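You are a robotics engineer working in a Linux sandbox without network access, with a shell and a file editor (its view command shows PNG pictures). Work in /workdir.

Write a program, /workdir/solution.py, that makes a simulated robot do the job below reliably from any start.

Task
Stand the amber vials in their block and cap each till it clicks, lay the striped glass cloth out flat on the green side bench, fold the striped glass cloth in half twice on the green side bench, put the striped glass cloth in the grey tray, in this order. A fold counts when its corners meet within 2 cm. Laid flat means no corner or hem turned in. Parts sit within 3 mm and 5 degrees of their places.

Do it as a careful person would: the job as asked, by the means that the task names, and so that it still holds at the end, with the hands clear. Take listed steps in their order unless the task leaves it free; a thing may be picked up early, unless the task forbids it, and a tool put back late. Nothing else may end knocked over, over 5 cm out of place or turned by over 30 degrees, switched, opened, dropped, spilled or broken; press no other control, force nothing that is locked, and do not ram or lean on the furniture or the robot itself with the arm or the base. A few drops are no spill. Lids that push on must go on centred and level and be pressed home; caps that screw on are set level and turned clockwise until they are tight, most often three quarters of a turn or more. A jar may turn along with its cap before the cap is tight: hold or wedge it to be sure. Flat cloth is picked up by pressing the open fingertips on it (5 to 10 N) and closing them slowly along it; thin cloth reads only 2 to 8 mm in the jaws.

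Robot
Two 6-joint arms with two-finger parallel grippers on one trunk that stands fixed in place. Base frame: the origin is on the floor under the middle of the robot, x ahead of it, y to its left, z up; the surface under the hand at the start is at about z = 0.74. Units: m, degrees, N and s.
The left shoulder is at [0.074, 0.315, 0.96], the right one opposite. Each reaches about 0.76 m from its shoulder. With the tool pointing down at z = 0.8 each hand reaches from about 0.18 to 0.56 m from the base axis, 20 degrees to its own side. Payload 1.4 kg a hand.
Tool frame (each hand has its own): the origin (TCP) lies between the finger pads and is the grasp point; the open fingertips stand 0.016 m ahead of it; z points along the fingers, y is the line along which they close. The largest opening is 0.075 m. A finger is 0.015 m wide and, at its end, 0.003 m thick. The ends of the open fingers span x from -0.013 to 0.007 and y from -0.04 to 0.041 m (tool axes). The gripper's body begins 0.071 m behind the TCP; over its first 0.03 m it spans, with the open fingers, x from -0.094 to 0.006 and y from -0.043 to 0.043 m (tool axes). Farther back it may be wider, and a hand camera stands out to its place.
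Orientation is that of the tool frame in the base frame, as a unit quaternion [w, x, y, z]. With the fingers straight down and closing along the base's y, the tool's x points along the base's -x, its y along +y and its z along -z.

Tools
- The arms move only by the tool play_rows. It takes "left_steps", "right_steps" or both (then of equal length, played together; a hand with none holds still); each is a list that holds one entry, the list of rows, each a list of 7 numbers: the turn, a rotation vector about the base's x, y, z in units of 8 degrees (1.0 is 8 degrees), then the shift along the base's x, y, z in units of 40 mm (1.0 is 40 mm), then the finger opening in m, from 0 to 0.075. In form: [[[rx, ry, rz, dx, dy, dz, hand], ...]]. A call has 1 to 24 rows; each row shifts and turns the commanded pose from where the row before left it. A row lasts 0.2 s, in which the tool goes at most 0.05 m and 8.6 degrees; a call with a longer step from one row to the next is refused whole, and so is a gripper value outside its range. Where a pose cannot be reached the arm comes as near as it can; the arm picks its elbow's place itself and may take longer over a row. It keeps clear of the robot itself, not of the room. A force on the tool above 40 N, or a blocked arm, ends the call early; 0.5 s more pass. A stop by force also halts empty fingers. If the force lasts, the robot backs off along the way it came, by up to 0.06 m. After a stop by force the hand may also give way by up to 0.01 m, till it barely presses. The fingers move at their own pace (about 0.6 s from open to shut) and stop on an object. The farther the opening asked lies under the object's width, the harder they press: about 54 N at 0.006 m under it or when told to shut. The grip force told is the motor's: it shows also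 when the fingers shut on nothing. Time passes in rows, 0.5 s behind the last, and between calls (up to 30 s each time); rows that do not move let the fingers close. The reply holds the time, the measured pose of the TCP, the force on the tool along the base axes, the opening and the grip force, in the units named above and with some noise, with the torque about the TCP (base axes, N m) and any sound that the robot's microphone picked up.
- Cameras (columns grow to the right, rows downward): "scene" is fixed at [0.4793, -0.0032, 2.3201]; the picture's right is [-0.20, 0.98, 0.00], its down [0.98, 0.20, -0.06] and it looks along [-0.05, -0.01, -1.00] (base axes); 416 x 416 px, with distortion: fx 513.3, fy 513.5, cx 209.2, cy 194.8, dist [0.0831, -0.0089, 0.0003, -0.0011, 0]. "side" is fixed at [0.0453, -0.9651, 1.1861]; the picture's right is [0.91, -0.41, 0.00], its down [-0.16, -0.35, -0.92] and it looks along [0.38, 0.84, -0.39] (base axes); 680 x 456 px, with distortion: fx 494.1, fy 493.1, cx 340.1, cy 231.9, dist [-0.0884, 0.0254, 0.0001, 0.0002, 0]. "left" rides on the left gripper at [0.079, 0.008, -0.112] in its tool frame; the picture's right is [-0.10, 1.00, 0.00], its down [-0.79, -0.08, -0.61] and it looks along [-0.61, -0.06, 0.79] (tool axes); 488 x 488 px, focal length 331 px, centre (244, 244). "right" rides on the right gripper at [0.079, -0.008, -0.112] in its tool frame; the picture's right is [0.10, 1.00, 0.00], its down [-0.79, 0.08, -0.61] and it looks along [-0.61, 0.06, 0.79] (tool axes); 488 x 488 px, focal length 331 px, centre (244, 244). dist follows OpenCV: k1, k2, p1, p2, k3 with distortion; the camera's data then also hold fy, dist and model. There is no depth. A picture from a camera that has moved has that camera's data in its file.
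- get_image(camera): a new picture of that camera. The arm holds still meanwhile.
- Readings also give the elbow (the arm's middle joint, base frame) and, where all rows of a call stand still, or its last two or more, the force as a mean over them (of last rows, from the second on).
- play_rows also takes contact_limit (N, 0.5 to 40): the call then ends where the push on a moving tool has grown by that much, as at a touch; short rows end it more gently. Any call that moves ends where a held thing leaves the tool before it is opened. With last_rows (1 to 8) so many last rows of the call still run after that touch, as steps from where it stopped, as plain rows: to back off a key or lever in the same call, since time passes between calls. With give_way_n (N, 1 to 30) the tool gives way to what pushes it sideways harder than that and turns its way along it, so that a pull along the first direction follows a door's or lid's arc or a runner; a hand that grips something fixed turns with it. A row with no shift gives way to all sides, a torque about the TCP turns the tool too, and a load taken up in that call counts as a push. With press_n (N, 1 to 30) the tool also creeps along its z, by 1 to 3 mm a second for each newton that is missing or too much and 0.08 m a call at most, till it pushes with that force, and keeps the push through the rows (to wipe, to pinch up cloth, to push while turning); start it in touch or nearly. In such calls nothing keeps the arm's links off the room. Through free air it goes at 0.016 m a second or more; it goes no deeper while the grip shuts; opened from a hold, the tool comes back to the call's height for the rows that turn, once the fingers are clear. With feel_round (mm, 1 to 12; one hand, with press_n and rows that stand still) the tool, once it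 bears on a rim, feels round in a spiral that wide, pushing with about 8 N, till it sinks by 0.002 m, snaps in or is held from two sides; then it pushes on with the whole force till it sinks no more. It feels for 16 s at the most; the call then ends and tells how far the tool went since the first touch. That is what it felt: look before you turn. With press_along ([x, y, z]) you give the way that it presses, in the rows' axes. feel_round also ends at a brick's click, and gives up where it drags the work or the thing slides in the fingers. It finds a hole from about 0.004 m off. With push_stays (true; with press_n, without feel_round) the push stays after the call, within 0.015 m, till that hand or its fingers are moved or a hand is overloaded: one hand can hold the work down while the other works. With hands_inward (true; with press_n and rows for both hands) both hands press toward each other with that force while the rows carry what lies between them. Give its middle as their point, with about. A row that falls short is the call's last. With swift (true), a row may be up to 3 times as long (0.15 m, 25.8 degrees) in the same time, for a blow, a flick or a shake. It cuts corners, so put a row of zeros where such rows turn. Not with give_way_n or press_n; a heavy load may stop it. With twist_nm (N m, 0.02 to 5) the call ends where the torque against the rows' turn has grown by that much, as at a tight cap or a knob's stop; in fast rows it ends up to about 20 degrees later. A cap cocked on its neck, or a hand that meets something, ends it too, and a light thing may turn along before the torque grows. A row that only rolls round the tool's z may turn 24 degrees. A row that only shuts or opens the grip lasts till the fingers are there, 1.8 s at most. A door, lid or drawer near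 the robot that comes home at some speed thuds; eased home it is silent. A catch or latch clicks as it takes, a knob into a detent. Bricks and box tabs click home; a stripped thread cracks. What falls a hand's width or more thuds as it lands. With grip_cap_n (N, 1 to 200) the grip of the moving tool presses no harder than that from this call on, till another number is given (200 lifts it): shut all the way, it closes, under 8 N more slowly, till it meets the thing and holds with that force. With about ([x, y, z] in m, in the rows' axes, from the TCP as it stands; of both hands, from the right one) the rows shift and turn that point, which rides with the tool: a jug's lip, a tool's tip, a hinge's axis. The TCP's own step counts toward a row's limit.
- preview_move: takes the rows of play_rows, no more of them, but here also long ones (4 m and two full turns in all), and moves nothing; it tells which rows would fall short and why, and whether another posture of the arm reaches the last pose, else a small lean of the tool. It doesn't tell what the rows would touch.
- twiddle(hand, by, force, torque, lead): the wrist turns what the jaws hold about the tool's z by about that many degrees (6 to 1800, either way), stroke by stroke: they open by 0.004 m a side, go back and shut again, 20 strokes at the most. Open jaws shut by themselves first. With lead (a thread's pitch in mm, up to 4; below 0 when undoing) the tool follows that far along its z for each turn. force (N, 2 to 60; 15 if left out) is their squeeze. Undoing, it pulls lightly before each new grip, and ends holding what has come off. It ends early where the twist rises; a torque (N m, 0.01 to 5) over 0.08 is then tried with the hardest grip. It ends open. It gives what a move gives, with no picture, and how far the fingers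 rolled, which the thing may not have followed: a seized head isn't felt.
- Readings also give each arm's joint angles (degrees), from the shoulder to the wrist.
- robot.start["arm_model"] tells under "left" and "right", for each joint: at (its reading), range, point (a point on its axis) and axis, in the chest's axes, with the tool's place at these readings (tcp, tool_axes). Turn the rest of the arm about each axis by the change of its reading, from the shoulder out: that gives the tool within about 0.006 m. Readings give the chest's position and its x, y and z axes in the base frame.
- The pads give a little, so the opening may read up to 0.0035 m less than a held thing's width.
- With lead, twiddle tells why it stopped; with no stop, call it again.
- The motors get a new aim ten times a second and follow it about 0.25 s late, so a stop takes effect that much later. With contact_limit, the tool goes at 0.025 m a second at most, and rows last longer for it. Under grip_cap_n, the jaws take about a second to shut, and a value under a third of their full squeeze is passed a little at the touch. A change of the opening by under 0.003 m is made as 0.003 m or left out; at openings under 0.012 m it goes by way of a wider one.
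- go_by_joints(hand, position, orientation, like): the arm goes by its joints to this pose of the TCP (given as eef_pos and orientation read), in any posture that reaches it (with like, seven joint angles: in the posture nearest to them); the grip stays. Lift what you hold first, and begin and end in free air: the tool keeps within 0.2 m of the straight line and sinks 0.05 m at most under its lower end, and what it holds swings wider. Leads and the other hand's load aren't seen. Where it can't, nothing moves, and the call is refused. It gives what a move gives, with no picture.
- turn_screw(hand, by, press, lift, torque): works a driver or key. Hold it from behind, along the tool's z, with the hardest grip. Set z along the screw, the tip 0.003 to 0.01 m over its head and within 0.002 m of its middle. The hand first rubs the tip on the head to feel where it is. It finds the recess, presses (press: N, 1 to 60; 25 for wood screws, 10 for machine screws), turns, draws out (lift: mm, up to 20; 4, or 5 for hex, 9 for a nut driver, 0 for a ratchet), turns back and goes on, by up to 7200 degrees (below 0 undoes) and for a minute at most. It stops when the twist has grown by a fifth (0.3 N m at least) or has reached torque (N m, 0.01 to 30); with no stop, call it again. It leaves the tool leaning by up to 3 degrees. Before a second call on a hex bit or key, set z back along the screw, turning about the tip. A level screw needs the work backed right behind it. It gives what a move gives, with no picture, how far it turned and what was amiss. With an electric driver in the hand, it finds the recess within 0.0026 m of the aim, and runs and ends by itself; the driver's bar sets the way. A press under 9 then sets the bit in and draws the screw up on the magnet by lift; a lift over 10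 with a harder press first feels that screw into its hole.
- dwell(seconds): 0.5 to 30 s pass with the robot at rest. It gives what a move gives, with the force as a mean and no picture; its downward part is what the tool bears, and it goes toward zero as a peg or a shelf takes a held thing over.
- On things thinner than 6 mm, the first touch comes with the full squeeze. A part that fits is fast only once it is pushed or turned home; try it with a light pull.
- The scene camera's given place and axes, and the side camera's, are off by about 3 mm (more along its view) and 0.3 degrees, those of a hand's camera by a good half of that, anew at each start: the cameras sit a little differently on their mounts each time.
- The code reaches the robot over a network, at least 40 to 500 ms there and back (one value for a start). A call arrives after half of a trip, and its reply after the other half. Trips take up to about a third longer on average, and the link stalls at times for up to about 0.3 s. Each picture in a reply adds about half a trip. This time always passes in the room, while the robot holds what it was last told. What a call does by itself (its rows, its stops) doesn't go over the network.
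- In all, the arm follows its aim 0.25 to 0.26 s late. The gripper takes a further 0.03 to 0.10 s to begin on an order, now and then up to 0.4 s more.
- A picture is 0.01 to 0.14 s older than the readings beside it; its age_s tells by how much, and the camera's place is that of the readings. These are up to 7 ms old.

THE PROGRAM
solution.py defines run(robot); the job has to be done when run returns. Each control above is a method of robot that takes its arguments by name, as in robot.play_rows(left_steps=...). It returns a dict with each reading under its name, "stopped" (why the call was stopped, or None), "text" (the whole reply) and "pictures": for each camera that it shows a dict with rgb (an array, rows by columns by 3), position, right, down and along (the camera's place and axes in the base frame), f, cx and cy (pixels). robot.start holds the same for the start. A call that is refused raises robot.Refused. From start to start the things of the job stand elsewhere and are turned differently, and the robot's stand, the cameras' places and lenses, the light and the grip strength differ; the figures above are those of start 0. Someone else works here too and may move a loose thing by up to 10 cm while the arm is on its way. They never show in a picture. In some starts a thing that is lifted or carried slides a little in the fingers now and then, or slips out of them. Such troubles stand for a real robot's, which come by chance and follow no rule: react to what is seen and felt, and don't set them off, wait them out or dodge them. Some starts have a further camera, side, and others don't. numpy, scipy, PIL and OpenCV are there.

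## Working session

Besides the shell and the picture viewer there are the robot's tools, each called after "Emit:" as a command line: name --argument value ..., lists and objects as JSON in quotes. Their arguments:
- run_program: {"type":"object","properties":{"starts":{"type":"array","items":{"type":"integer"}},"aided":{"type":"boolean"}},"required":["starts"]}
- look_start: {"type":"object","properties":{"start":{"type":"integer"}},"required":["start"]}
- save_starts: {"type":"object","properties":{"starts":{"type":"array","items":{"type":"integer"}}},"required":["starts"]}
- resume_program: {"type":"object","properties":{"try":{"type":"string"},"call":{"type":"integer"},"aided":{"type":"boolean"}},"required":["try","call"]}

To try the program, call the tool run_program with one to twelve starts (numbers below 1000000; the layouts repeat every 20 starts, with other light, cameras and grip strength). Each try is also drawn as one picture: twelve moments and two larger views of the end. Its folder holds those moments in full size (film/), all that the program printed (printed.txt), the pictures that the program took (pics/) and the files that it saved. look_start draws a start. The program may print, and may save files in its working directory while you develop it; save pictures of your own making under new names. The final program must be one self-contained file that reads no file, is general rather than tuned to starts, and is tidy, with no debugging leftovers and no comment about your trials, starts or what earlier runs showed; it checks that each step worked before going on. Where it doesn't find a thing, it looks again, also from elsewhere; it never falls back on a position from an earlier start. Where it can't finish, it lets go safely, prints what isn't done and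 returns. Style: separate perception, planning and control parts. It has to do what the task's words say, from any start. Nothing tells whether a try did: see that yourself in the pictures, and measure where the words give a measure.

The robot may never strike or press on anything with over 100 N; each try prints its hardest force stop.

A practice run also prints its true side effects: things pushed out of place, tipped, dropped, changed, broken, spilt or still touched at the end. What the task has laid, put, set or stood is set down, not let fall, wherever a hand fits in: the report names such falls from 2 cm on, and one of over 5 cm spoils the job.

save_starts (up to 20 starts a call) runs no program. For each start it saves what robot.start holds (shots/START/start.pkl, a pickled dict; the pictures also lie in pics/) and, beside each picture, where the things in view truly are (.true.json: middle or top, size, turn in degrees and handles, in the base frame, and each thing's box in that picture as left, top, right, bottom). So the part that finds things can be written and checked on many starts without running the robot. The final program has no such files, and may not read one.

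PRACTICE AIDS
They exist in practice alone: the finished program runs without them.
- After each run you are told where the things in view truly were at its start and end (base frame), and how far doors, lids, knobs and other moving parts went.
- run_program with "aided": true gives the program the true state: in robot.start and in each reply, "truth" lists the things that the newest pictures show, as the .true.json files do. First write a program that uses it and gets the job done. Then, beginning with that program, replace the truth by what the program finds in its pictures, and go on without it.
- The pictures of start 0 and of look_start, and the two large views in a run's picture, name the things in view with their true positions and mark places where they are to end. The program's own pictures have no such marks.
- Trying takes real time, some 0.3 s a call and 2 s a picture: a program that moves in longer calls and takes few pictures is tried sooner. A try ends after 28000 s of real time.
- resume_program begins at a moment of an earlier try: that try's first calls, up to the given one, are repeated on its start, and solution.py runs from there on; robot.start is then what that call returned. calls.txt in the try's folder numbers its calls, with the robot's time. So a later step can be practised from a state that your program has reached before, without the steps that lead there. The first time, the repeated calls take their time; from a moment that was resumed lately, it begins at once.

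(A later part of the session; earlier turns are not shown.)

```bash
cd /workdir && cat dev/x_log.py dev/e14.py dev/keep.py dev/dry.py dev/sheet.py dev/sides.py dev/t_hang.py dev/looks.py dev/t_look.py; wc -l src/*
```

```text
import pickle, time, json
np.set_printoptions(precision=4, suppress=True, linewidth=160)
_LOG=open('note.txt','w')
def note(*a):
    print(*a,file=_LOG); _LOG.flush()
class Log:
    def __init__(s,robot):
        s.r=robot; s.Refused=robot.Refused; s.start=robot.start; s.log=[('start',{},s.slim(robot.start))]; s.n=0; s.truth=robot.start.get('truth'); s.t0=time.time()
    def slim(s,r):
        r=dict(r); r['pictures']={c:{k:v for k,v in p.items() if k!='rgb'} for c,p in r.get('pictures',{}).items()}; return r
    def __getattr__(s,n):
        def f(**k):
            t=time.time()
            r=getattr(s.r,n)(**k); r['real']=time.time()-t; s.log.append((n,k,s.slim(r))); s.n+=1
            if r.get('truth'): s.truth=r['truth']
            ex={a:b for a,b in r.items() if not (a.startswith(('left_','right_','chest','stopped in')) or 'allow a turn' in a or a in('text','t','truth','pictures','real','taken')) and b is not None}
            if ex: note('   #%d t=%s %s'%(s.n,r.get('t'),n),ex)
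            return r
        return f
    def save(s):
        pickle.dump(s.log,open('log.pkl','wb')); note('real time',time.time()-s.t0)
    def thing(s,name): return [t for t in s.truth if name in t['name']]
_DBG=[]; _R=[]
def dbg(view,things,name,mark=None):
    im=view.rgb[:,:,::-1].copy(); im[view.clear==0]=im[view.clear==0]*0.7+(40,0,0); k=2
    im=cv2.resize(im,None,fx=k,fy=k,interpolation=cv2.INTER_CUBIC); px=[]
    for K,f,a in things: px+=list(view.project(f+K.outline(view.position-f-0.5*K.height*a,a)[0]))
    if mark is not None: px+=list(view.project(mark.outline(view)[1]))
    for q in px: cv2.circle(im,tuple(int(round(v)) for v in np.clip((q+0.5)*k-0.5,-99,1999)),1,(0,255,255),-1)
    cv2.imwrite('d%03d_%s.png'%(_R[0].n,name),im[60:620,200:760])
def truth_near(p):
    t=[t for t in (_R[0].truth or []) if 'centre' in t]
    if not t: return ''
    t=sorted(t,key=lambda t:norm(np.array(t['centre'])-p))[:2]
    return [(a['name'][:7],np.round((np.array(a['centre'])-p)*1e3).astype(int).tolist()[:2],a.get('foot_top_z'),a.get('tilt')) for a in t if norm((np.array(a['centre'])-p)[:2])<0.02]
def run(robot):
    R=Log(robot); _R.append(R)
    try: go(R)
    except Exception:
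        import traceback; note(traceback.format_exc()); print(traceback.format_exc()[-300:])
    finally: R.save()
def cloth_truth():
    c=_R[0].thing('cloth') if _R[0].truth else []
    return (np.array(c[0]['own_corners']),c[0]) if c else (None,None)
def tell(tag):
    C,c=cloth_truth()
    if C is None: return note('T',tag,'#',_R[0].n)
    d=lambda i,j:int(norm(C[i]-C[j])*1e3)
    note('T',tag,'#',_R[0].n,'t',_R[0].log[-1][2].get('t'),str(np.round(C*1e3).astype(int).tolist()).replace(' ',''),c['lies_open'],'top',c['top_z'],'d01,32,03,12,02,13',d(0,1),d(3,2),d(0,3),d(1,2),d(0,2),d(1,3))
def truth(tag,cam='side'):
    R=_R[0]
    if not R.truth: return
    for k in {cam,'side'}:
        if k in R.start['pictures']: cv2.imwrite('s%03d_%s_%s.png'%(R.n,tag.split()[0],k),R.get_image(camera=k)['pictures'][k]['rgb'][:,:,::-1])
    if 'side' not in R.start['pictures']: R.get_image(camera='scene')
    tell(tag)
_LAST={}
def mosaic(views,plan,z=.742):
    ws=[];ims=[]
    for v in views:
        px=plan.pixels(v,z).astype(np.float32); ins=cv2.remap(cv2.distanceTransform(np.pad(v.clear,1).astype(np.uint8),cv2.DIST_L2,3)[1:-1,1:-1],px,None,cv2.INTER_LINEAR)
        h=v.position[2]-z; sp=np.sum((plan.xy-v.position[:2])**2,-1); ws.append((np.clip(ins/15-.07,0,1)**2*h**6/(h*h+sp)**5)**4+1e-20); ims.append(cv2.remap(v.rgb[:,:,::-1].copy(),px,None,cv2.INTER_CUBIC))
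    ws=np.array(ws); return ((ws[...,None]*np.array(ims)).sum(0)/ws.sum(0)[...,None]).astype(np.uint8)
def show(m,tag,views):
    c=(m.outline.max(0)+m.outline.min(0))/2 if len(m.outline) else vec(.45,0,0); plan=Plan(c[:2]-(.25,.325),c[:2]+(.25,.325),.001); im=mosaic(views,plan)[:500,:650].copy()
    f=lambda p:tuple(np.clip(plan.index(p)[::-1],-99,1999).astype(int).tolist()); C,c=cloth_truth()
    for k,p in enumerate([] if C is None else C): cv2.circle(im,f(p),9,(0,255,255) if k in(1,2) else (255,0,255),1)
    cv2.putText(im,'%d:%d %.2f'%(START,_R[0].n,m.area),(4,24),0,.8,(0,255,255),2)
    _LAST.update(im=im,f=f,name='m%04d.jpg'%_R[0].n); cv2.imwrite(_LAST['name'],im); tell(tag)
    S=m.survey; _LOOKS.append(dict(n=_R[0].n,ns=[v.n for v in views],C=C,tray=S.tray.pose.copy(),block=S.block.pose.copy(),open=c and c['lies_open'])); pickle.dump(_LOOKS,open('looks.pkl','wb'))
_LOOKS=[]
_picture=Arms.picture
def _numbered(s,*a,**k):
    v=_picture(s,*a,**k); v.n=_R[0].n; return v
Arms.picture=_numbered
def mark_places(places):
    for h,p in places.items(): cv2.line(_LAST['im'],*[_LAST['f'](p[:3]+k*.025*direction(p[3]+90)) for k in (1,-1)],(255,80,0),2)
    cv2.imwrite(_LAST['name'],_LAST['im'])
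def tell_quad(q,edges=()):
    note('Q %.2f'%q.seen.area,np.round(q.sides*1e3),np.round(q.angles),'%.0f %.0f'%(q.bulge*1e3,q.dent*1e3),'flat' if q.is_flat() else '',sorted({(round(float(e[0]),2),e[3]) for e in edges}))
def vary(tag): pass
import os
START=int(os.getcwd().split('start')[-1].split('_')[0]) if 'start' in os.getcwd() else 0
RNG=np.random.default_rng(START)
class Late(Exception): pass
def now(): return _R[0].log[-1][2].get('t') or [l[2]['t'] for l in _R[0].log if l[2].get('t') is not None][-1]
def vary(tag):
    if now()>T0[0]+620: raise Late()
    OPT.update(along=int(RNG.integers(2)),unpinch=int(RNG.random()<.65),wide=float(RNG.choice([.04,.05])),taut=float(RNG.choice([.0,.012,.024])))
    if tag=='pair': OPT.update(side=int(RNG.choice([1,1,-1])),wide=.05)
    note('V',tag,{k:OPT[k] for k in ('along','unpinch','wide','side','taut')})
T0=[0]
def go(R):
    import traceback
    W=Workplace(R); W.calibrate()
    try:
        V=VialWork(W); V.run(); note('VIALS',V.filled[VIAL],V.filled[CAP],V.unclicked,now())
    except Exception: note(traceback.format_exc())
    k=START%12; OPT.update(hangs=1+k%2,second=(.06,.07)[k//2%2],stow=k//4%2,lean=(30,15)[k//3%2]); note(OPT)
    T0[0]=now(); C=ClothWork(W)
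    try: C.make_room()
    except Trouble as e: note('TROUBLE room',e)
    note('ROOM',C.near,C.middle,W.survey.tray.pose,W.survey.block.pose,now())
    try: q=C.spread(3)
    except (Late,Trouble):
        q=Quad(C.look())
        if not q.is_open(): return
    for layers in (1,2):
        for attempt in range(3):
            try:
                note('FOLD',layers); C.fold(q,layers); ok=True
            except Trouble as e: note('TROUBLE',e); C.let_go(); ok=False
            q=Quad(C.look()); tell_quad(q); note('  folded',q.is_folded(layers))
            if ok or not (q.is_open() if layers==1 else q.is_folded(1)): break
    for attempt in range(2):
        try:
            note('STOW'); C.stow(q); break
        except Trouble as e: note('TROUBLE',e); C.let_go(); q=Quad(C.look())
    def tray_look():
        c=at_height(W.survey.tray.pose,BENCH_Z); views=C.views({'right':c})+C.views({'right':c+.08*AHEAD})
        m=ClothMap(views,W.survey,in_tray=True); show(m,'tray',views)
        if m.found(): tell_quad(Quad(m))
    tray_look()
    try: C.tray.put_back(); C.tips.park('right'); C.block.put_back()
    except Trouble as e: note('TROUBLE back',e)
    tray_look(); C.tips.park(*HANDS); truth('end')
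# fitted keep-clear model: keep(M,{hand:pose}) -> gap in mm
_link,_x=pickle.load(open('/workdir/dev/spheres.pkl','rb'))
def _frames(m,p,R):
    q=m.solve(p,R)[0]; Rm=np.eye(3); sh=np.zeros(3); out=[]
    for j in range(6):
        P=Rm@m.points[j]+sh; Rm=Rm@rot(q[j]*m.axes[j]); sh=P-Rm@m.points[j]; out.append((P,Rm))
    return [out[1],out[2],out[3],(p,R)]
def keep(M,P):
    c=[np.array([F[k][0]+F[k][1]@v[:3] for k,v in zip(_link,_x)]) for h in HANDS for F in [_frames(M[h],*P[h])]]
    d=np.linalg.norm(c[0][:,None]-c[1],axis=-1)-_x[:,3][:,None]-_x[:,3]; i,j=np.unravel_index(d.argmin(),d.shape)
    return int(d.min()*1e3),'%x%x'%(i,j)
# kinematic dry run of the cloth primitives with a painted cloth
exec(open('/workdir/dev/rp.py').read())
import json,traceback
def truth(*a): pass
def show(*a): pass
def mark_places(*a): pass
exec(open('/workdir/dev/t_pair.py').read().split("M=W.models")[1].split('def tl')[0])
CAL=pickle.load(open('/workdir/runs/016_start4/cal.pkl','rb'))
class Bot:
    class Refused(Exception): pass
    def __init__(s):
        s.start=CAL['start']; s.r=dict(s.start); s.r['t']=0; s.M={h:ArmModel(s.start,h) for h in HANDS}; s.poly=None; s.W=None; s.bad=[]; s.taut=.55; globals()['M']=s.M; s.gap=(999,''); s.trunk=(999,''); s.lean=0
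    def play_rows(s,**k):
        r=s.r=dict(s.r,stopped=None,text=''); tr={}
        for h in HANDS:
            if h+'_steps' not in k: continue
            tr[h]=[]
            w,x,y,z=r[h+'_orientation']; Rm=Rotation.from_quat([x,y,z,w]).as_matrix(); p=np.array(r[h+'_eef_pos'])
            for row in k[h+'_steps'][0]:
                p=p+np.array(row[3:6])*.04; Rm=rot(np.radians(np.array(row[:3])*8))@Rm
                tr[h].append((p,Rm))
                if s.M[h].solve(p,Rm)[1]<-.3: s.bad.append((h,np.round(p,2).tolist(),round(s.M[h].solve(p,Rm)[1],1)))
            x,y,z,w=Rotation.from_matrix(Rm).as_quat(); r[h+'_orientation']=[w,x,y,z]; r[h+'_eef_pos']=p; r[h+'_opening']=max(row[6],.004)
        n=len(next(iter(tr.values())))
        for i in list(range(0,n,2))+[n-1]:
            P={h:tr[h][i] if h in tr else (np.array(r[h+'_eef_pos']),Rotation.from_quat(np.roll(r[h+'_orientation'],-1)).as_matrix()) for h in HANDS}
            g=gap(P,max(r['left_opening'],r['right_opening'])); who='@'+'/'.join('%s%d'%(f.name[:4],f.lineno) for f in traceback.extract_stack() if 'e_ucloth' in f.filename)[-16:]+':%d/%d'%(i,n)
            s.gap=min(s.gap,(g[0],g[1]+who))
            for p,Rm in P.values():
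                b=p-.245*Rm[:,2]; s.trunk=min(s.trunk,(int(1e3*np.hypot(b[0],max(abs(b[1])-.08,0))),who)); s.lean=max(s.lean,int(np.degrees(np.arccos(-Rm[2,2]))))
        r['t']+=.2*len(next(v for n,v in k.items() if 'steps' in n)[0])+.8
        return r
    def go_by_joints(s,**k): return s.r
    def get_image(s,camera):
        A=s.W.arms; m=A.model[camera]; p,Rm=A.read(camera); ax=Rm@m.seat[1]
        pic=dict(rgb=np.full((488,488,3),(110,150,118),np.uint8),position=p+Rm@m.seat[0],right=ax[:,0],down=ax[:,1],along=ax[:,2],f=331,cx=244,cy=244)
        v=HandView(pic,m,.075); (c,sx,sy)=s.poly
        P=v.on_plane(np.stack(np.meshgrid(np.arange(488),np.arange(488)),-1),.742)-c; ins=(abs(P[...,0])<sx/2)&(abs(P[...,1])<sy/2)
        pic['rgb'][ins]=(200,190,180); pic['rgb'][ins&((P[...,0]+sx/2)%.056<.009)]=(160,50,45)
        return dict(s.r,pictures={camera:pic})
def setup(k):
    T=json.load(open(glob.glob('/workdir/shots/%d/**/*scene*.true.json'%k,recursive=True)[0])); T=T if isinstance(T,list) else T.get('things',T)
    g=lambda n:[t for t in T if n in t['name']][-1]; c=lambda t:np.array(t.get('centre',t.get('top')))
    B=Bot(); W=B.W=Workplace(B); S=W.survey=Survey(W.models); b,t=g('block'),g('tray')
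    turn=lambda t:np.radians(([v for n,v in t.items() if 'turn' in n or 'yaw' in n][0]+90+90)%180-90)
    S.bench.put((c(b)[0]-.2,0,0)); S.block.put((*c(b)[:2],turn(b))); S.tray.put((*c(t)[:2],turn(t))); S.ends=(c(b)[1]-1.08,1)
    Mover.find=lambda s:None
    return B,W,ClothWork(W)
def attempt(B,name,f):
    B.bad=[]; t=B.r['t']; B.gap=(999,''); B.trunk=(999,''); B.lean=0
    try: f(); res=''
    except Trouble as e: res='TROUBLE %s'%e
    except Exception: res=traceback.format_exc()[-600:]
    return '\n %s %ds g%d%s t%d%s l%d %s%s'%(name,B.r['t']-t,*(B.gap if B.gap[0]<60 else (B.gap[0],'')),*(B.trunk if B.trunk[0]<205 else (B.trunk[0],'')),B.lean,res,B.bad[:1] or '')
if __name__=='__main__':
  for k in [int(a) for a in sys.argv[1:]]:
    B,W,C=setup(k); out=[]
    def lookq(c,sx,sy): B.poly=(c,sx,sy); return Quad(C.look())
    ap=C.tips.apart; C.tips.apart=lambda:min(ap(),B.taut)
    def edge(side,taut=.43):
        q=lookq(C.spot(.168),.336,.474); B.taut=taut; C.spread_by(q.seen,*q.corners[[0,1] if side>0 else [3,2]],side,taut<.5); B.taut=9
    out.append(attempt(B,'room',C.make_room))
    held=[None]
    for _ in range(2): out.append(attempt(B,'hang',lambda:held.append(C.hang(lookq(C.spot(.15),.18,.4).seen,held[-1]))))
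    for n in (1,-1): out.append(attempt(B,'diag',lambda:edge(n,.55)))
    for n in (1,-1): out.append(attempt(B,'edge',lambda:edge(n)))
    out.append(attempt(B,'f1',lambda:C.fold(lookq(C.spot(.168),.336,.474),1)))
    mid=lambda:at_height((C.tips.place('left')+C.tips.place('right'))/2,.74)*(0,1,1)+(max(C.near+.04,.37)-.025,0,0)
    out.append(attempt(B,'f2',lambda:C.fold(lookq(mid()+(.118,0,0),.237,.336),2)))
    out.append(attempt(B,'stow',lambda:C.stow(lookq(mid()+(.084,0,0),.168,.237))))
    out.append(attempt(B,'back',lambda:(C.tray.put_back(),C.block.put_back())))
    print(k,'mid %.2f'%C.middle,'|'.join(out),flush=True)
# sheet.py RUN cols scale start[:first[:last]] ... -> dev/m0.png of the mosaics
import sys,glob,cv2,numpy as np
run,cols,k=sys.argv[1],int(sys.argv[2]),float(sys.argv[3]); ims=[]
for a in sys.argv[4:]:
    p=a.split(':'); fs=sorted(glob.glob('/workdir/runs/%s_start%s/m0*.jpg'%(run,p[0]))+glob.glob('/workdir/runs/%s_start%s/m1*.jpg'%(run,p[0])))
    fs=fs[int(p[1]) if len(p)>1 else 0:int(p[2]) if len(p)>2 else None]
    ims+=[cv2.resize(cv2.imread(f),None,fx=k,fy=k,interpolation=cv2.INTER_AREA) for f in fs]
h,w=ims[0].shape[:2]; ims=[cv2.resize(i,(w,h)) for i in ims]+[np.zeros((h,w,3),np.uint8)]*(-len(ims)%cols)
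cv2.imwrite('/workdir/dev/m0.png',np.vstack([np.hstack(ims[i:i+cols]) for i in range(0,len(ims),cols)]))
# sides.py RUN cols scale start:n ... -> dev/m0.png of saved side pictures, cropped round the cloth
import re,os,pickle,sys,glob,cv2,numpy as np
run,cols,k=sys.argv[1],int(sys.argv[2]),float(sys.argv[3]); ims=[]
for a in sys.argv[4:]:
    s,n=a.split(':'); fs=sorted(glob.glob('/workdir/runs/%s_start%s/s*_side.png'%(run,s))); f=min(fs,key=lambda f:abs(int(f.split('/')[-1][1:].split('_')[0])-int(n)))
    im=cv2.imread(f); P=pickle.load(open(os.path.dirname(f)+'/log.pkl','rb'))[0][2]; c=P['pictures']['side']; C=np.array(eval(re.search(r'\[\[.*\]\]',[l for l in open(os.path.dirname(f)+'/note.txt',errors='ignore') if l.startswith('T ') and abs(int(l.split()[3])-int(f.split('/')[-1][1:].split('_')[0]))<2][0]).group())).mean(0)/1e3-c['position']; cx,cy=(int(c['f']*(C@c[a])/(C@c['along'])+c[o]) for a,o in (('right','cx'),('down','cy')))
    im=np.pad(im,((200,200),(200,200),(0,0)))[cy+200-130:cy+200+130,cx+200-130:cx+200+130]; im=cv2.resize(im,None,fx=k,fy=k,interpolation=cv2.INTER_CUBIC)
    cv2.putText(im,s+':'+f.split('/')[-1][1:-9],(4,14),0,.5,(0,255,255),1); ims.append(im)
ims+=[ims[0]*0]*(-len(ims)%cols); cv2.imwrite('/workdir/dev/m0.png',np.vstack([np.hstack(ims[i:i+cols]) for i in range(0,len(ims),cols)]))
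import re,sys,glob,numpy as np
for d in sorted(glob.glob('/workdir/runs/%s_start*'%sys.argv[1])):
    L=open(d+'/note.txt',errors='ignore').read().split('VIALS')[-1].split('\n'); v=None
    for i,l in enumerate(L):
        if l.startswith('V '): v=l
        if l.startswith('T taut') and v.split()[1]==sys.argv[2]:
            C=np.array(eval(re.search(r'\[\[.*\]\]',l).group())); lay=L[i+1].split() if 'lay' in L[i+1] else ['']*9
            nx=next((m for m in L[i+1:] if m.startswith('T look')),None); N=np.array(eval(re.search(r'\[\[.*\]\]',nx).group()))
            o=np.argsort(C[:,2]); O=eval(v[v.index('{'):])
            print(d[-3:],l.split()[3],'a%d u%d w%d t%d'%(O['along'],O['unpinch'],O['wide']*1e3,O['taut']*1e3),L[i-1].split()[-1] if 'taut' in L[i-1] else '',lay[1][:2],lay[-1],'z',*(C[o,2]-740),'x',*C[o,0],'->',*N[o,0],'z',*(N[o,2]-740),nx.split(' top')[0].split()[-1])
# collects all 'look' states of a run: views, survey, truth -> dev/looks_RUN.pkl
exec(open('/workdir/dev/rp.py').read())
import re
def collect(run):
    out=[]
    for d in sorted(glob.glob('/workdir/runs/%s_start*'%run)):
        W,R=replayed(d); s=int(d.split('start')[-1]); last=0
        for l in open(d+'/note.txt'):
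            m=re.match(r'tray \[(.*)\]',l)
            if m: W.survey.tray.pose=np.array(m.group(1).split(),float)
            m=re.match(r'T look # (\d+) .*?(\[\[.*\]\]) (\S+)',l)
            if not m: continue
            n=int(m.group(1)); C=np.array(json.loads(m.group(2)))/1e3
            if C[:,2].min()<.5: break
            ns=[]; k=n
            while R.L[k][0]=='get_image' or R.L[k-1][0]=='get_image' or (R.L[k-2][0]=='get_image' and len(ns)<4):
                if R.L[k][0]=='get_image' and R.L[k][1]['camera'] in HANDS: ns.append(k)
                k-=1
            out.append(dict(s=s,n=n,C=C,open=float(m.group(3)),ns=ns[::-1][-6:],tray=W.survey.tray.pose.copy(),d=d))
    return out
_cache={}
def state(e):
    if e['d'] not in _cache: _cache[e['d']]=replayed(e['d'])
    W,R=_cache[e['d']]; W.survey.tray.pose=e['tray']
    return W,[R.view(k,W.models) for k in e['ns']]
def mosaic(views,plan,z=.742):
    ws=[];ims=[]
    for v in views:
        px=plan.pixels(v,z).astype(np.float32); ins=cv2.remap(cv2.distanceTransform(np.pad(v.clear,1).astype(np.uint8),cv2.DIST_L2,3)[1:-1,1:-1],px,None,cv2.INTER_LINEAR)
        h=v.position[2]-z; sp=np.sum((plan.xy-v.position[:2])**2,-1); ws.append((np.clip(ins/15-.07,0,1)**2*h**6/(h*h+sp)**5)**4+1e-20); ims.append(cv2.remap(v.rgb[:,:,::-1].copy(),px,None,cv2.INTER_CUBIC))
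    ws=np.array(ws); return ((ws[...,None]*np.array(ims)).sum(0)/ws.sum(0)[...,None]).astype(np.uint8)
if __name__=='__main__':
    E=collect(sys.argv[1]); pickle.dump(E,open('/workdir/dev/looks_%s.pkl'%sys.argv[1],'wb'))
    print([(i,e['s'],e['n'],e['open'],len(e['ns'])) for i,e in enumerate(E)])
__name__='x'; exec(open('/workdir/dev/looks.py').read())
E=pickle.load(open('/workdir/dev/looks_%s.pkl'%sys.argv[1],'rb')); ims=[]; half=float(sys.argv[2])
for i in map(int,sys.argv[3:]):
    e=E[i]; W,V=state(e); c=(e['C'].max(0)+e['C'].min(0))/2; plan=Plan(c[:2]-(half*.85,half),c[:2]+(half*.85,half),half/190); im=mosaic(V,plan)
    for k,p in enumerate(e['C']): cv2.circle(im,tuple(plan.index(p)[::-1].astype(int).tolist()),6,(0,255,255) if k in(1,2) else (255,0,255),1)
    cv2.putText(im,'%d: %d:%d %.2f'%(i,e['s'],e['n'],e['open']),(4,14),0,.45,(0,255,255),1); ims.append(im[:322,:380])
cv2.imwrite('/workdir/dev/m0.png',grid(ims,4))
   186 src/a_geom.py
   165 src/b_cam.py
   220 src/b_survey.py
   146 src/b_things.py
   184 src/b_ucloth.py
   152 src/c_plan.py
   106 src/c_uplan.py
   164 src/d_ctrl.py
   110 src/d_ucloth.py
   373 src/e_job.py
   356 src/e_ucloth.py
  2162 total
```

View /workdir/dev/m0.png

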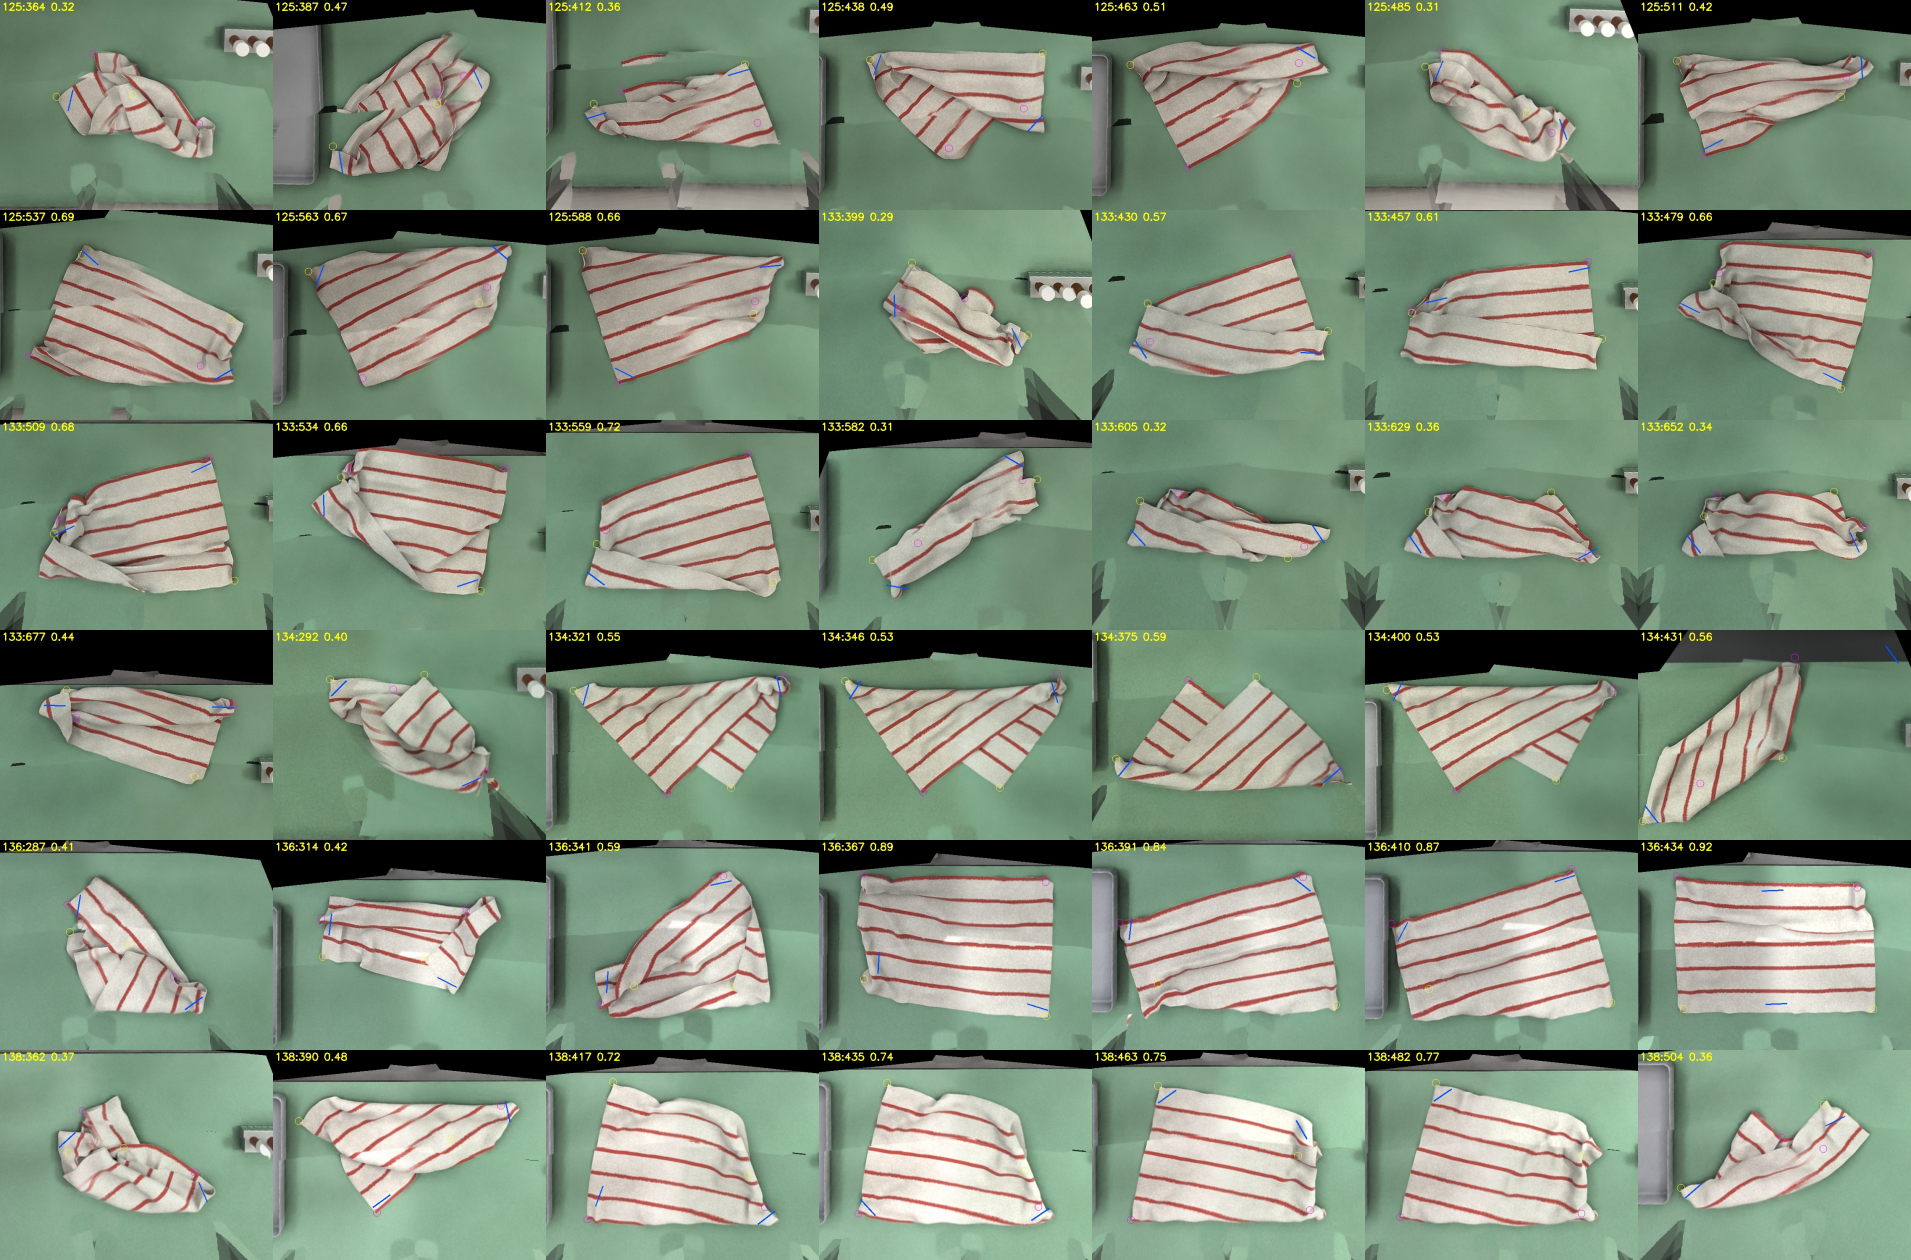

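```bash
cd /workdir && cat src/e_job.py
```

```text
# =====================================================================================================
# The job: getting to know the bench
# =====================================================================================================

CRUISE = BENCH_Z + 0.085


class Workplace:
    """The arms, and what is known of the bench."""

    def __init__(self, robot):
        self.arms = Arms(robot)
        self.models, self.survey, self.fixed_views = self.arms.model, None, []
        self.fixed_cameras = [name for name in ("scene", "side") if name in robot.start["pictures"]]

    def look(self, poses):
        poses = {hand: pose for hand, pose in poses.items() if pose is not None}
        if poses:
            self.arms.through([poses], speed=0.22)
        return [self.arms.picture(hand) for hand in poses]

    def lookouts(self, outward=45, heading=45):
        return {hand: lookout(self.models[hand], outward, heading) for hand in HANDS}

    def find_landmarks(self, survey):
        views = self.fixed_views = [self.arms.picture(name) for name in self.fixed_cameras]
        for edge in map(find_bench_edge, views):
            if survey.bench.pose is None and edge is not None:
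                survey.bench.put((edge, 0.0, 0.0))
        for mark, shape in ((survey.block, (BLOCK_SIZE, BLOCK_TOP, range(-30, 31, 10))),
                            (survey.tray, (TRAY_SIZE, TRAY_TOP - 0.01, range(-45, 46, 5)))):
            (score, pose), view = max(((find_box(view, *shape), view) for view in views), key=lambda match: match[0][0])
            if mark.pose is None and score > 0.6:
                mark.put(pose)
                mark.follow(view, (3, 2))
                mark.put(mark.pose)

    def take_survey(self):
        """Finds the landmarks, and the arms' errors from pictures of them. Tells whether all pictures agree."""
        survey = Survey(self.models)
        for outward, heading in ((45, 45), (0, 0), (-25, -35), (80, 80)):
            if outward < 80 or len(survey.landmarks()) < 3:
                survey.views += self.look(self.lookouts(outward, heading))
            if len(survey.landmarks()) < 3:
                self.find_landmarks(survey)
        if len(survey.landmarks()) < 3:
            return False
        block, tray, close = at_height(survey.block.pose, BLOCK_TOP), at_height(survey.tray.pose, TRAY_TOP), []
        for turn, tilt, distance in ((0, -8, 0.26), (50, 5, 0.25), (0, 30, 0.28), (-50, 5, 0.25), (0, 5, 0.33)):
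            close += self.look({"left": gaze(self.models["left"], block, distance, turn, tilt),
                                "right": gaze(self.models["right"], tray, distance + 0.13, -turn, tilt, 140)})
        survey.views += close
        for hand in HANDS:
            self.models[hand].errors[:] = ArmModel.USUAL
            survey.tips[hand] = find_fingertips(survey.views_of(hand))
            survey.align_wrist(hand)
        survey.adjust((18, 14, 10, 10, 6, 4, 3))
        survey.ends = find_bench_ends(survey.views + self.fixed_views, survey.bench.pose[0])
        self.survey, self.arms.goal = survey, {hand: self.arms.pose(hand) for hand in HANDS}
        shares = [(survey.block if view.model is self.models["left"] else survey.tray).agreement(view) for view in close]
        note("survey", np.round(shares, 2), survey.block.pose, survey.tray.pose, survey.bench.pose[0], survey.ends)
        return min(shares) > 0.3

    def calibrate(self):
        if not any(self.take_survey() for _ in range(3)) and self.survey is None:
            raise Trouble("the bench, the block or the tray was not found")
        self.arms.through([{"right": self.lookouts()["right"]}])


# =====================================================================================================
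# The job: vials and caps
# =====================================================================================================

HOLE_FLOOR, CAP_OVERLAP = BLOCK_TOP - 0.016, 0.010
HOLES = range(4)


class VialWork:
    """Stands the vials in the block and caps them."""

    def __init__(self, place):
        self.arms, self.survey, self.block = place.arms, place.survey, place.survey.block
        self.hand, self.model, self.parts = "left", place.models["left"], Parts(place.survey)
        self.filled, self.unclicked, self.held = {VIAL: set(), CAP: set()}, set(), None
        self.heap = heap_posts(self.survey.views + place.fixed_views, self.survey)
        for view in self.survey.views:
            self.parts.notice(view)

    def seat(self, kind, number):
        """Where the foot of a part is to end."""
        z = HOLE_FLOOR + (VIAL.height - CAP_OVERLAP if kind is CAP else 0.0)
        return self.block.placed(at_height(hole_centres()[number], z))

    def room(self, but=None):
        slab = self.block.placed([(x, y, 0) for x in np.linspace(-0.019, 0.019, 4) for y in np.linspace(-0.079, 0.079, 14)])
        posts = [(x, y, 0.009, BLOCK_TOP) for x, y, _ in slab] + self.heap + self.parts.posts(but)
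        posts += [(x, y, 0.008, TRAY_TOP) for x, y, _ in self.survey.tray.placed(rectangle(TRAY_SIZE, 0, 0.02, 0)[0])]
        posts += [(*self.seat(kind, number)[:2], kind.radius, self.seat(kind, number)[2] + kind.height)
                  for kind, numbers in self.filled.items() for number in numbers if number != but]
        return Room(posts, self.survey)

    def across(self):
        return float(np.degrees(self.block.pose[2]))

    def travel(self, p, R, jaws=None, grip=None):
        """Goes up, over and down to a pose, high enough for the hand and what it holds."""
        arms, hand = self.arms, self.hand
        (start, axes), cloud = arms.goal[hand], hand_cloud(self.model, OPEN)
        cloud = cloud if grip is None else np.vstack([cloud, grip.foot])
        height = CRUISE - min((cloud @ R[2]).min(), (cloud @ axes[2]).min())
        jaws = arms.jaws[hand] if jaws is None else jaws
        stations = [(at_height(start, height), axes)] if start[2] < height - 0.002 else []
        stations += [(at_height(p, max(p[2], height)), R, jaws)] + ([(p, R, jaws)] if p[2] < height else [])
        if arms.through([{hand: station} for station in stations], speed=0.18):
            raise Trouble("the hand was stopped on its way")
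        if grip is not None and arms.opening(hand) < 0.01:
            raise Trouble("the %s was lost" % grip.kind.name)

    def look_at(self, target, distance=0.33, turn=0.0, grip=None):
        pose = gaze(self.model, target, distance, turn, 10)
        if pose is not None:
            self.travel(*pose, OPEN if grip is None else None, grip)
        return self.arms.picture(self.hand)

    def hunt(self):
        """Looks round the block until all parts that are still wanted are known."""
        wanted = {kind: len(HOLES) - len(numbers) for kind, numbers in self.filled.items()}
        if all(len(self.parts.of(kind)) >= count for kind, count in wanted.items()):
            return
        scene, centre = self.arms.picture("scene"), at_height(self.block.pose, BENCH_Z)
        hints = [foot for kind in wanted for foot in self.parts.search(scene, kind)]
        places = [centre + (x, y, 0) for x, y in ((0.2, 0.15), (0.2, -0.15), (0, -0.3), (-0.1, -0.1), (-0.1, 0.12), (0.05, 0.28))]
        for number, target in enumerate(hints + places):
            if all(len(self.parts.of(kind)) >= count for kind, count in wanted.items()):
                return
            if number >= len(hints) or all(norm(target - part.foot) > 0.025 for part in self.parts.items):
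                self.parts.notice(self.look_at(target))

    def track_block(self, view):
        """Follows the block in a hand camera's picture. Tells whether it is still about where it was."""
        before, clear = (self.block.pose, self.block.rise), view.clear.copy()
        for number in self.filled[VIAL]:
            view.hide(VIAL.hull(self.seat(VIAL, number) + 0.004 * UP), 5)
        share, view.clear = self.block.follow(view, (8, 5, 3, 2), rise=0.001), clear
        note("  block", (self.block.pose - before[0]) * 1e3, "rise %.1f" % (self.block.rise * 1e3), "%.2f" % share)
        if share <= 0.55:
            self.block.pose, self.block.rise = before
        return share > 0.55

    def find_block(self, grip=None):
        """Looks for the block afresh."""
        before = self.block.pose
        for turn in (0, 45, -45):
            view = self.look_at(at_height(self.block.pose, BLOCK_TOP), 0.36, turn, grip)
            score, pose = find_box(view, BLOCK_SIZE, BLOCK_TOP, np.degrees(before[2]) + np.arange(-80, 91, 5))
            self.block.pose = pose if score > 0.5 else before
            if self.track_block(view):
                return
        self.block.pose = before
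        raise Trouble("the block was not found")

    def take(self, part, grip, heading):
        arms, hand, kind = self.arms, self.hand, part.kind
        note("take", kind.name, part.foot, "tilt %d heading %d" % (grip.tilt, heading))
        planned = part.foot
        self.travel(*grip.pose(part.foot + (CRUISE - BENCH_Z - grip.kind.height / 2) * UP, heading), OPEN)
        view = arms.picture(hand, border=4)
        if part not in self.parts.notice(view):
            self.parts.items = [other for other in self.parts.items if other is not part]
            dbg(view, [(kind, part.foot, UP)], 'gone')
            raise Trouble("the %s is not where it was" % kind.name)
        if norm(part.foot - planned) > 0.008:
            raise Trouble("the %s has moved" % kind.name)
        p, R = grip.pose(part.foot, heading)
        arms.move(hand, p + (0.04 if kind is VIAL else 0.025) * UP, R, grip.wide, speed=0.1)
        arms.settle(hand, within=0.002)
        stopped = arms.move(hand, p + 0.004 * UP, speed=0.05)
        view = arms.picture(hand, border=2)
        foot, _, share = kind.fit(view, at_height(part.foot, BENCH_Z), spread=(0.004, 0.004, 0.0007, 0.001), reaches=(10, 6, 3, 2))
        note("  low", (part.foot - planned) * 1e3, (foot - part.foot) * 1e3, "%.2f" % share, truth_near(foot))
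        if stopped or share < 0.4 or arms.pose(hand)[0][2] > p[2] + 0.011:
            dbg(view, [(kind, foot, UP)], 'low')
            raise Trouble("the fingers did not get round the %s" % kind.name)
        arms.move(hand, *grip.pose(foot, heading), speed=0.03)
        arms.settle(hand, within=0.0012)
        p, R = arms.pose(hand)
        arms.hold({hand: 2 * kind.radius - 0.008}, rows=2)
        arms.hold({hand: 0.0})
        self.parts.items.remove(part)
        if abs(arms.opening(hand) + 0.001 - 2 * kind.radius) > 0.003:
            raise Trouble("the fingers did not close on the %s" % kind.name)
        grip.foot, self.held = R.T @ (foot - p) * (1, 0, 1), grip

    def let_go(self, grip):
        self.arms.relax(self.hand)
        self.arms.hold({self.hand: grip.loose}, rows=2)
        self.held = None
        self.arms.shift(self.hand, (0.03 if grip.kind is VIAL else 0.02) * UP, speed=0.05)

    def set_aside(self, grip):
        """Stands the held part on a free spot of the bench."""
        spot = free_spot(self.model, grip, self.room())
        if spot is None:
            raise Trouble("there is no room for the " + grip.kind.name)
        foot, heading = spot
        note("aside", foot, heading)
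        self.travel(*grip.pose(foot + 0.02 * UP, heading), grip=grip)
        grip.see(self.arms.picture(self.hand, border=2))
        self.arms.move(self.hand, *grip.pose(foot + 0.006 * UP, heading), speed=0.04)
        self.arms.move(self.hand, *grip.pose(foot - 0.004 * UP, heading), speed=0.02)
        self.let_go(grip)
        self.parts.items.append(Part(grip.kind, foot, 0.3))

    def fetch(self, kind, number):
        """Picks up the nearest loose part for this hole. One that takes a steep hand is first brought nearer."""
        self.hunt()
        if not self.parts.of(kind):
            raise Trouble("no %s was found" % kind.name)
        part = min(self.parts.of(kind), key=lambda part: self.model.distance(part.foot))
        room, seat = self.room(part), self.seat(kind, number)
        cost, grip, heading = plan_pick(self.model, kind, part.foot, room, seat, self.across())
        easy = plan_pick(self.model, kind, seat, self.room(number), None, None)[1]
        if grip is None or easy is not None and grip.tilt > max(20, easy.tilt + 10):
            cost, grip, heading = plan_pick(self.model, kind, part.foot, room, None, None)
            if grip is None:
                raise Trouble("a %s is out of reach" % kind.name)
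            self.take(part, grip, heading)
            self.set_aside(grip)
            return None
        self.take(part, grip, heading)
        return grip

    def line_up(self, grip, number):
        """Brings the held part close over its seat. Gives the seat as it is seen from there, and the heading."""
        arms, hand, kind = self.arms, self.hand, grip.kind
        seat, heights = self.seat(kind, number), [0.06, 0.024] if kind is VIAL else [0.042, 0.026]
        for attempt in range(7):
            cost, heading = grip.best_heading(self.model, seat, grip.loose, self.room(number), self.across())
            if cost > 9:
                break
            pose = grip.pose(seat + heights[0] * UP, heading)
            if len(heights) > 1:
                self.travel(*pose, grip=grip)
            elif arms.move(hand, *pose, speed=0.06) or arms.settle(hand):
                raise Trouble("the hand was stopped over the block")
            view = arms.picture(hand, border=2)
            if not grip.see(view):
                dbg(view, [(kind, *grip.placed(view.tool))], 'unseen')
                break
            found = self.track_block(view)
            dbg(view, [(kind, *grip.placed(view.tool))], 'up', self.block)
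            if not found:
                self.find_block(grip)
                seat, heights = self.seat(kind, number), [0.06, heights[-1]]
                continue
            seat = self.seat(kind, number)
            if kind is CAP:
                foot, _, share = VIAL.fit(view, self.seat(VIAL, number), spread=(0.001, 0.001, 0.0005, 0.001), above=0.025)
                note("  mouth", (foot - self.seat(VIAL, number)) * 1e3, "%.2f" % share)
                seat = at_height(foot, seat[2])
            foot, axis = grip.placed(view.tool)
            note("  miss", (foot - seat) * 1e3)
            if len(heights) == 1 and norm((foot - seat)[:2]) < 0.0012 + 0.0003 * attempt and axis[2] > np.cos(0.03):
                return seat, heading
            heights = heights[-1:]
        raise Trouble("the %s could not be lined up" % kind.name)

    def height(self, grip, seat):
        return grip.placed(self.arms.pose(self.hand))[0][2] - seat[2]

    def lower(self, grip, number, entered):
        """Lowers the held part till it is less than this high over its seat, feeling for the way in."""
        arms, hand = self.arms, self.hand
        for offset in (0.0, -0.0015, 0.0015):
            seat, heading = self.line_up(grip, number)
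            seat = seat + offset * direction(heading)
            arms.move(hand, *grip.pose(seat + (entered - 0.004) * UP, heading), speed=0.02)
            note("  down %.1f" % (self.height(grip, seat) * 1e3))
            if self.height(grip, seat) < entered:
                arms.move(hand, *grip.pose(seat - 0.003 * UP, heading), speed=0.02)
            if self.height(grip, seat) > 0.005 and arms.opening(hand) > 0.01:
                arms.feel_down(hand, 6)
            note("  IN %.1f" % (self.height(grip, seat) * 1e3))
            if arms.opening(hand) < 0.01:
                raise Trouble("the %s was lost" % grip.kind.name)
            if self.height(grip, seat) < 0.005:
                return
            arms.relax(hand)
            arms.shift(hand, 0.015 * UP, speed=0.04)
        raise Trouble("the %s did not go in" % grip.kind.name)

    def press_till_click(self, most):
        """Presses down harder and harder. Tells whether the cap clicked."""
        arms, hand = self.arms, self.hand
        z, force, clicked = arms.pose(hand)[0][2], 0.0, False
        while not clicked and force < most and arms.pose(hand)[0][2] > z - 0.008:
            stopped, force = arms.push({hand: -4.0 * UP}, rows=3), force + 4.0
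            clicked = "snap" in arms.heard or "click" in arms.heard
            if stopped:
                return clicked
        note("  pressed", force, clicked, (arms.pose(hand)[0][2] - z) * 1e3, arms.force(hand))
        return clicked

    def thumb(self, number, heading, tilt):
        """Presses a cap home with the shut fingertips."""
        arms, hand, R = self.arms, self.hand, tool_axes(heading, tilt)
        p = self.seat(CAP, number) + CAP.height * UP - R @ vec(0.005 * np.sign(tilt), 0, 0.016)
        arms.hold({hand: 0.006}, rows=3)
        arms.move(hand, p + 0.008 * UP, R, speed=0.04)
        arms.settle(hand)
        arms.move(hand, p - 0.001 * UP, R, speed=0.02)
        clicked = self.press_till_click(32)
        arms.relax(hand)
        arms.shift(hand, 0.02 * UP, speed=0.05)
        return clicked

    def place(self, kind, number):
        grip = self.fetch(kind, number)
        if grip is None:
            return
        self.lower(grip, number, 0.0125 if kind is VIAL else 0.0065)
        clicked = kind is VIAL or self.press_till_click(24)
        self.let_go(grip)
        self.filled[kind].add(number)
        if not clicked and not self.thumb(number, bearing(-self.arms.goal[self.hand][1][:, 0]), grip.tilt):
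            self.unclicked.add(number)

    def recover(self):
        """After a step that did not work: stands what is held on the bench, and lifts the hand."""
        arms, hand = self.arms, self.hand
        if self.held is not None and arms.opening(hand) > 0.01:
            self.set_aside(self.held)
        self.held = None
        arms.hold({hand: max(arms.jaws[hand], 0.04)}, rows=2)
        p, R = arms.pose(hand)
        arms.move(hand, at_height(p, max(p[2], CRUISE + 0.02)), R, speed=0.08)

    def inspect(self, kind):
        """Checks in pictures that the holes have this part; those that have not count as empty again."""
        missing = set(self.filled[kind])
        for turn in (0, 35, -35):
            self.find_block()
            centre = at_height(self.block.pose, BLOCK_TOP)
            view = self.look_at(centre, 0.24, self.across() - self.model.radial(centre) + turn)
            self.track_block(view)
            for number in sorted(missing):
                seat = self.seat(kind, number)
                foot, _, share = kind.fit(view, seat, spread=(0.001, 0.001, 0.002, 0.001), above=0.018 if kind is VIAL else -1.0)
                note("inspect", kind.name, number, (foot - seat) * 1e3, "%.2f" % share)
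                if share > 0.5 and norm(foot - seat) < 0.0035:
                    missing.remove(number)
            if not missing:
                break
        self.filled[kind] -= missing

    def waiting(self, kind):
        return sorted((set(HOLES) if kind is VIAL else self.filled[VIAL]) - self.filled[kind])

    def run(self):
        for kind in (VIAL, CAP):
            for _ in range(18):
                if not self.waiting(kind):
                    break
                try:
                    self.place(kind, self.waiting(kind)[0])
                    if not self.waiting(kind):
                        self.inspect(kind)
                except Trouble as trouble:
                    note("TROUBLE", trouble, self.arms.opening(self.hand))
                    dbg(self.arms.picture(self.hand), [], 'trouble')
                    self.recover()
```

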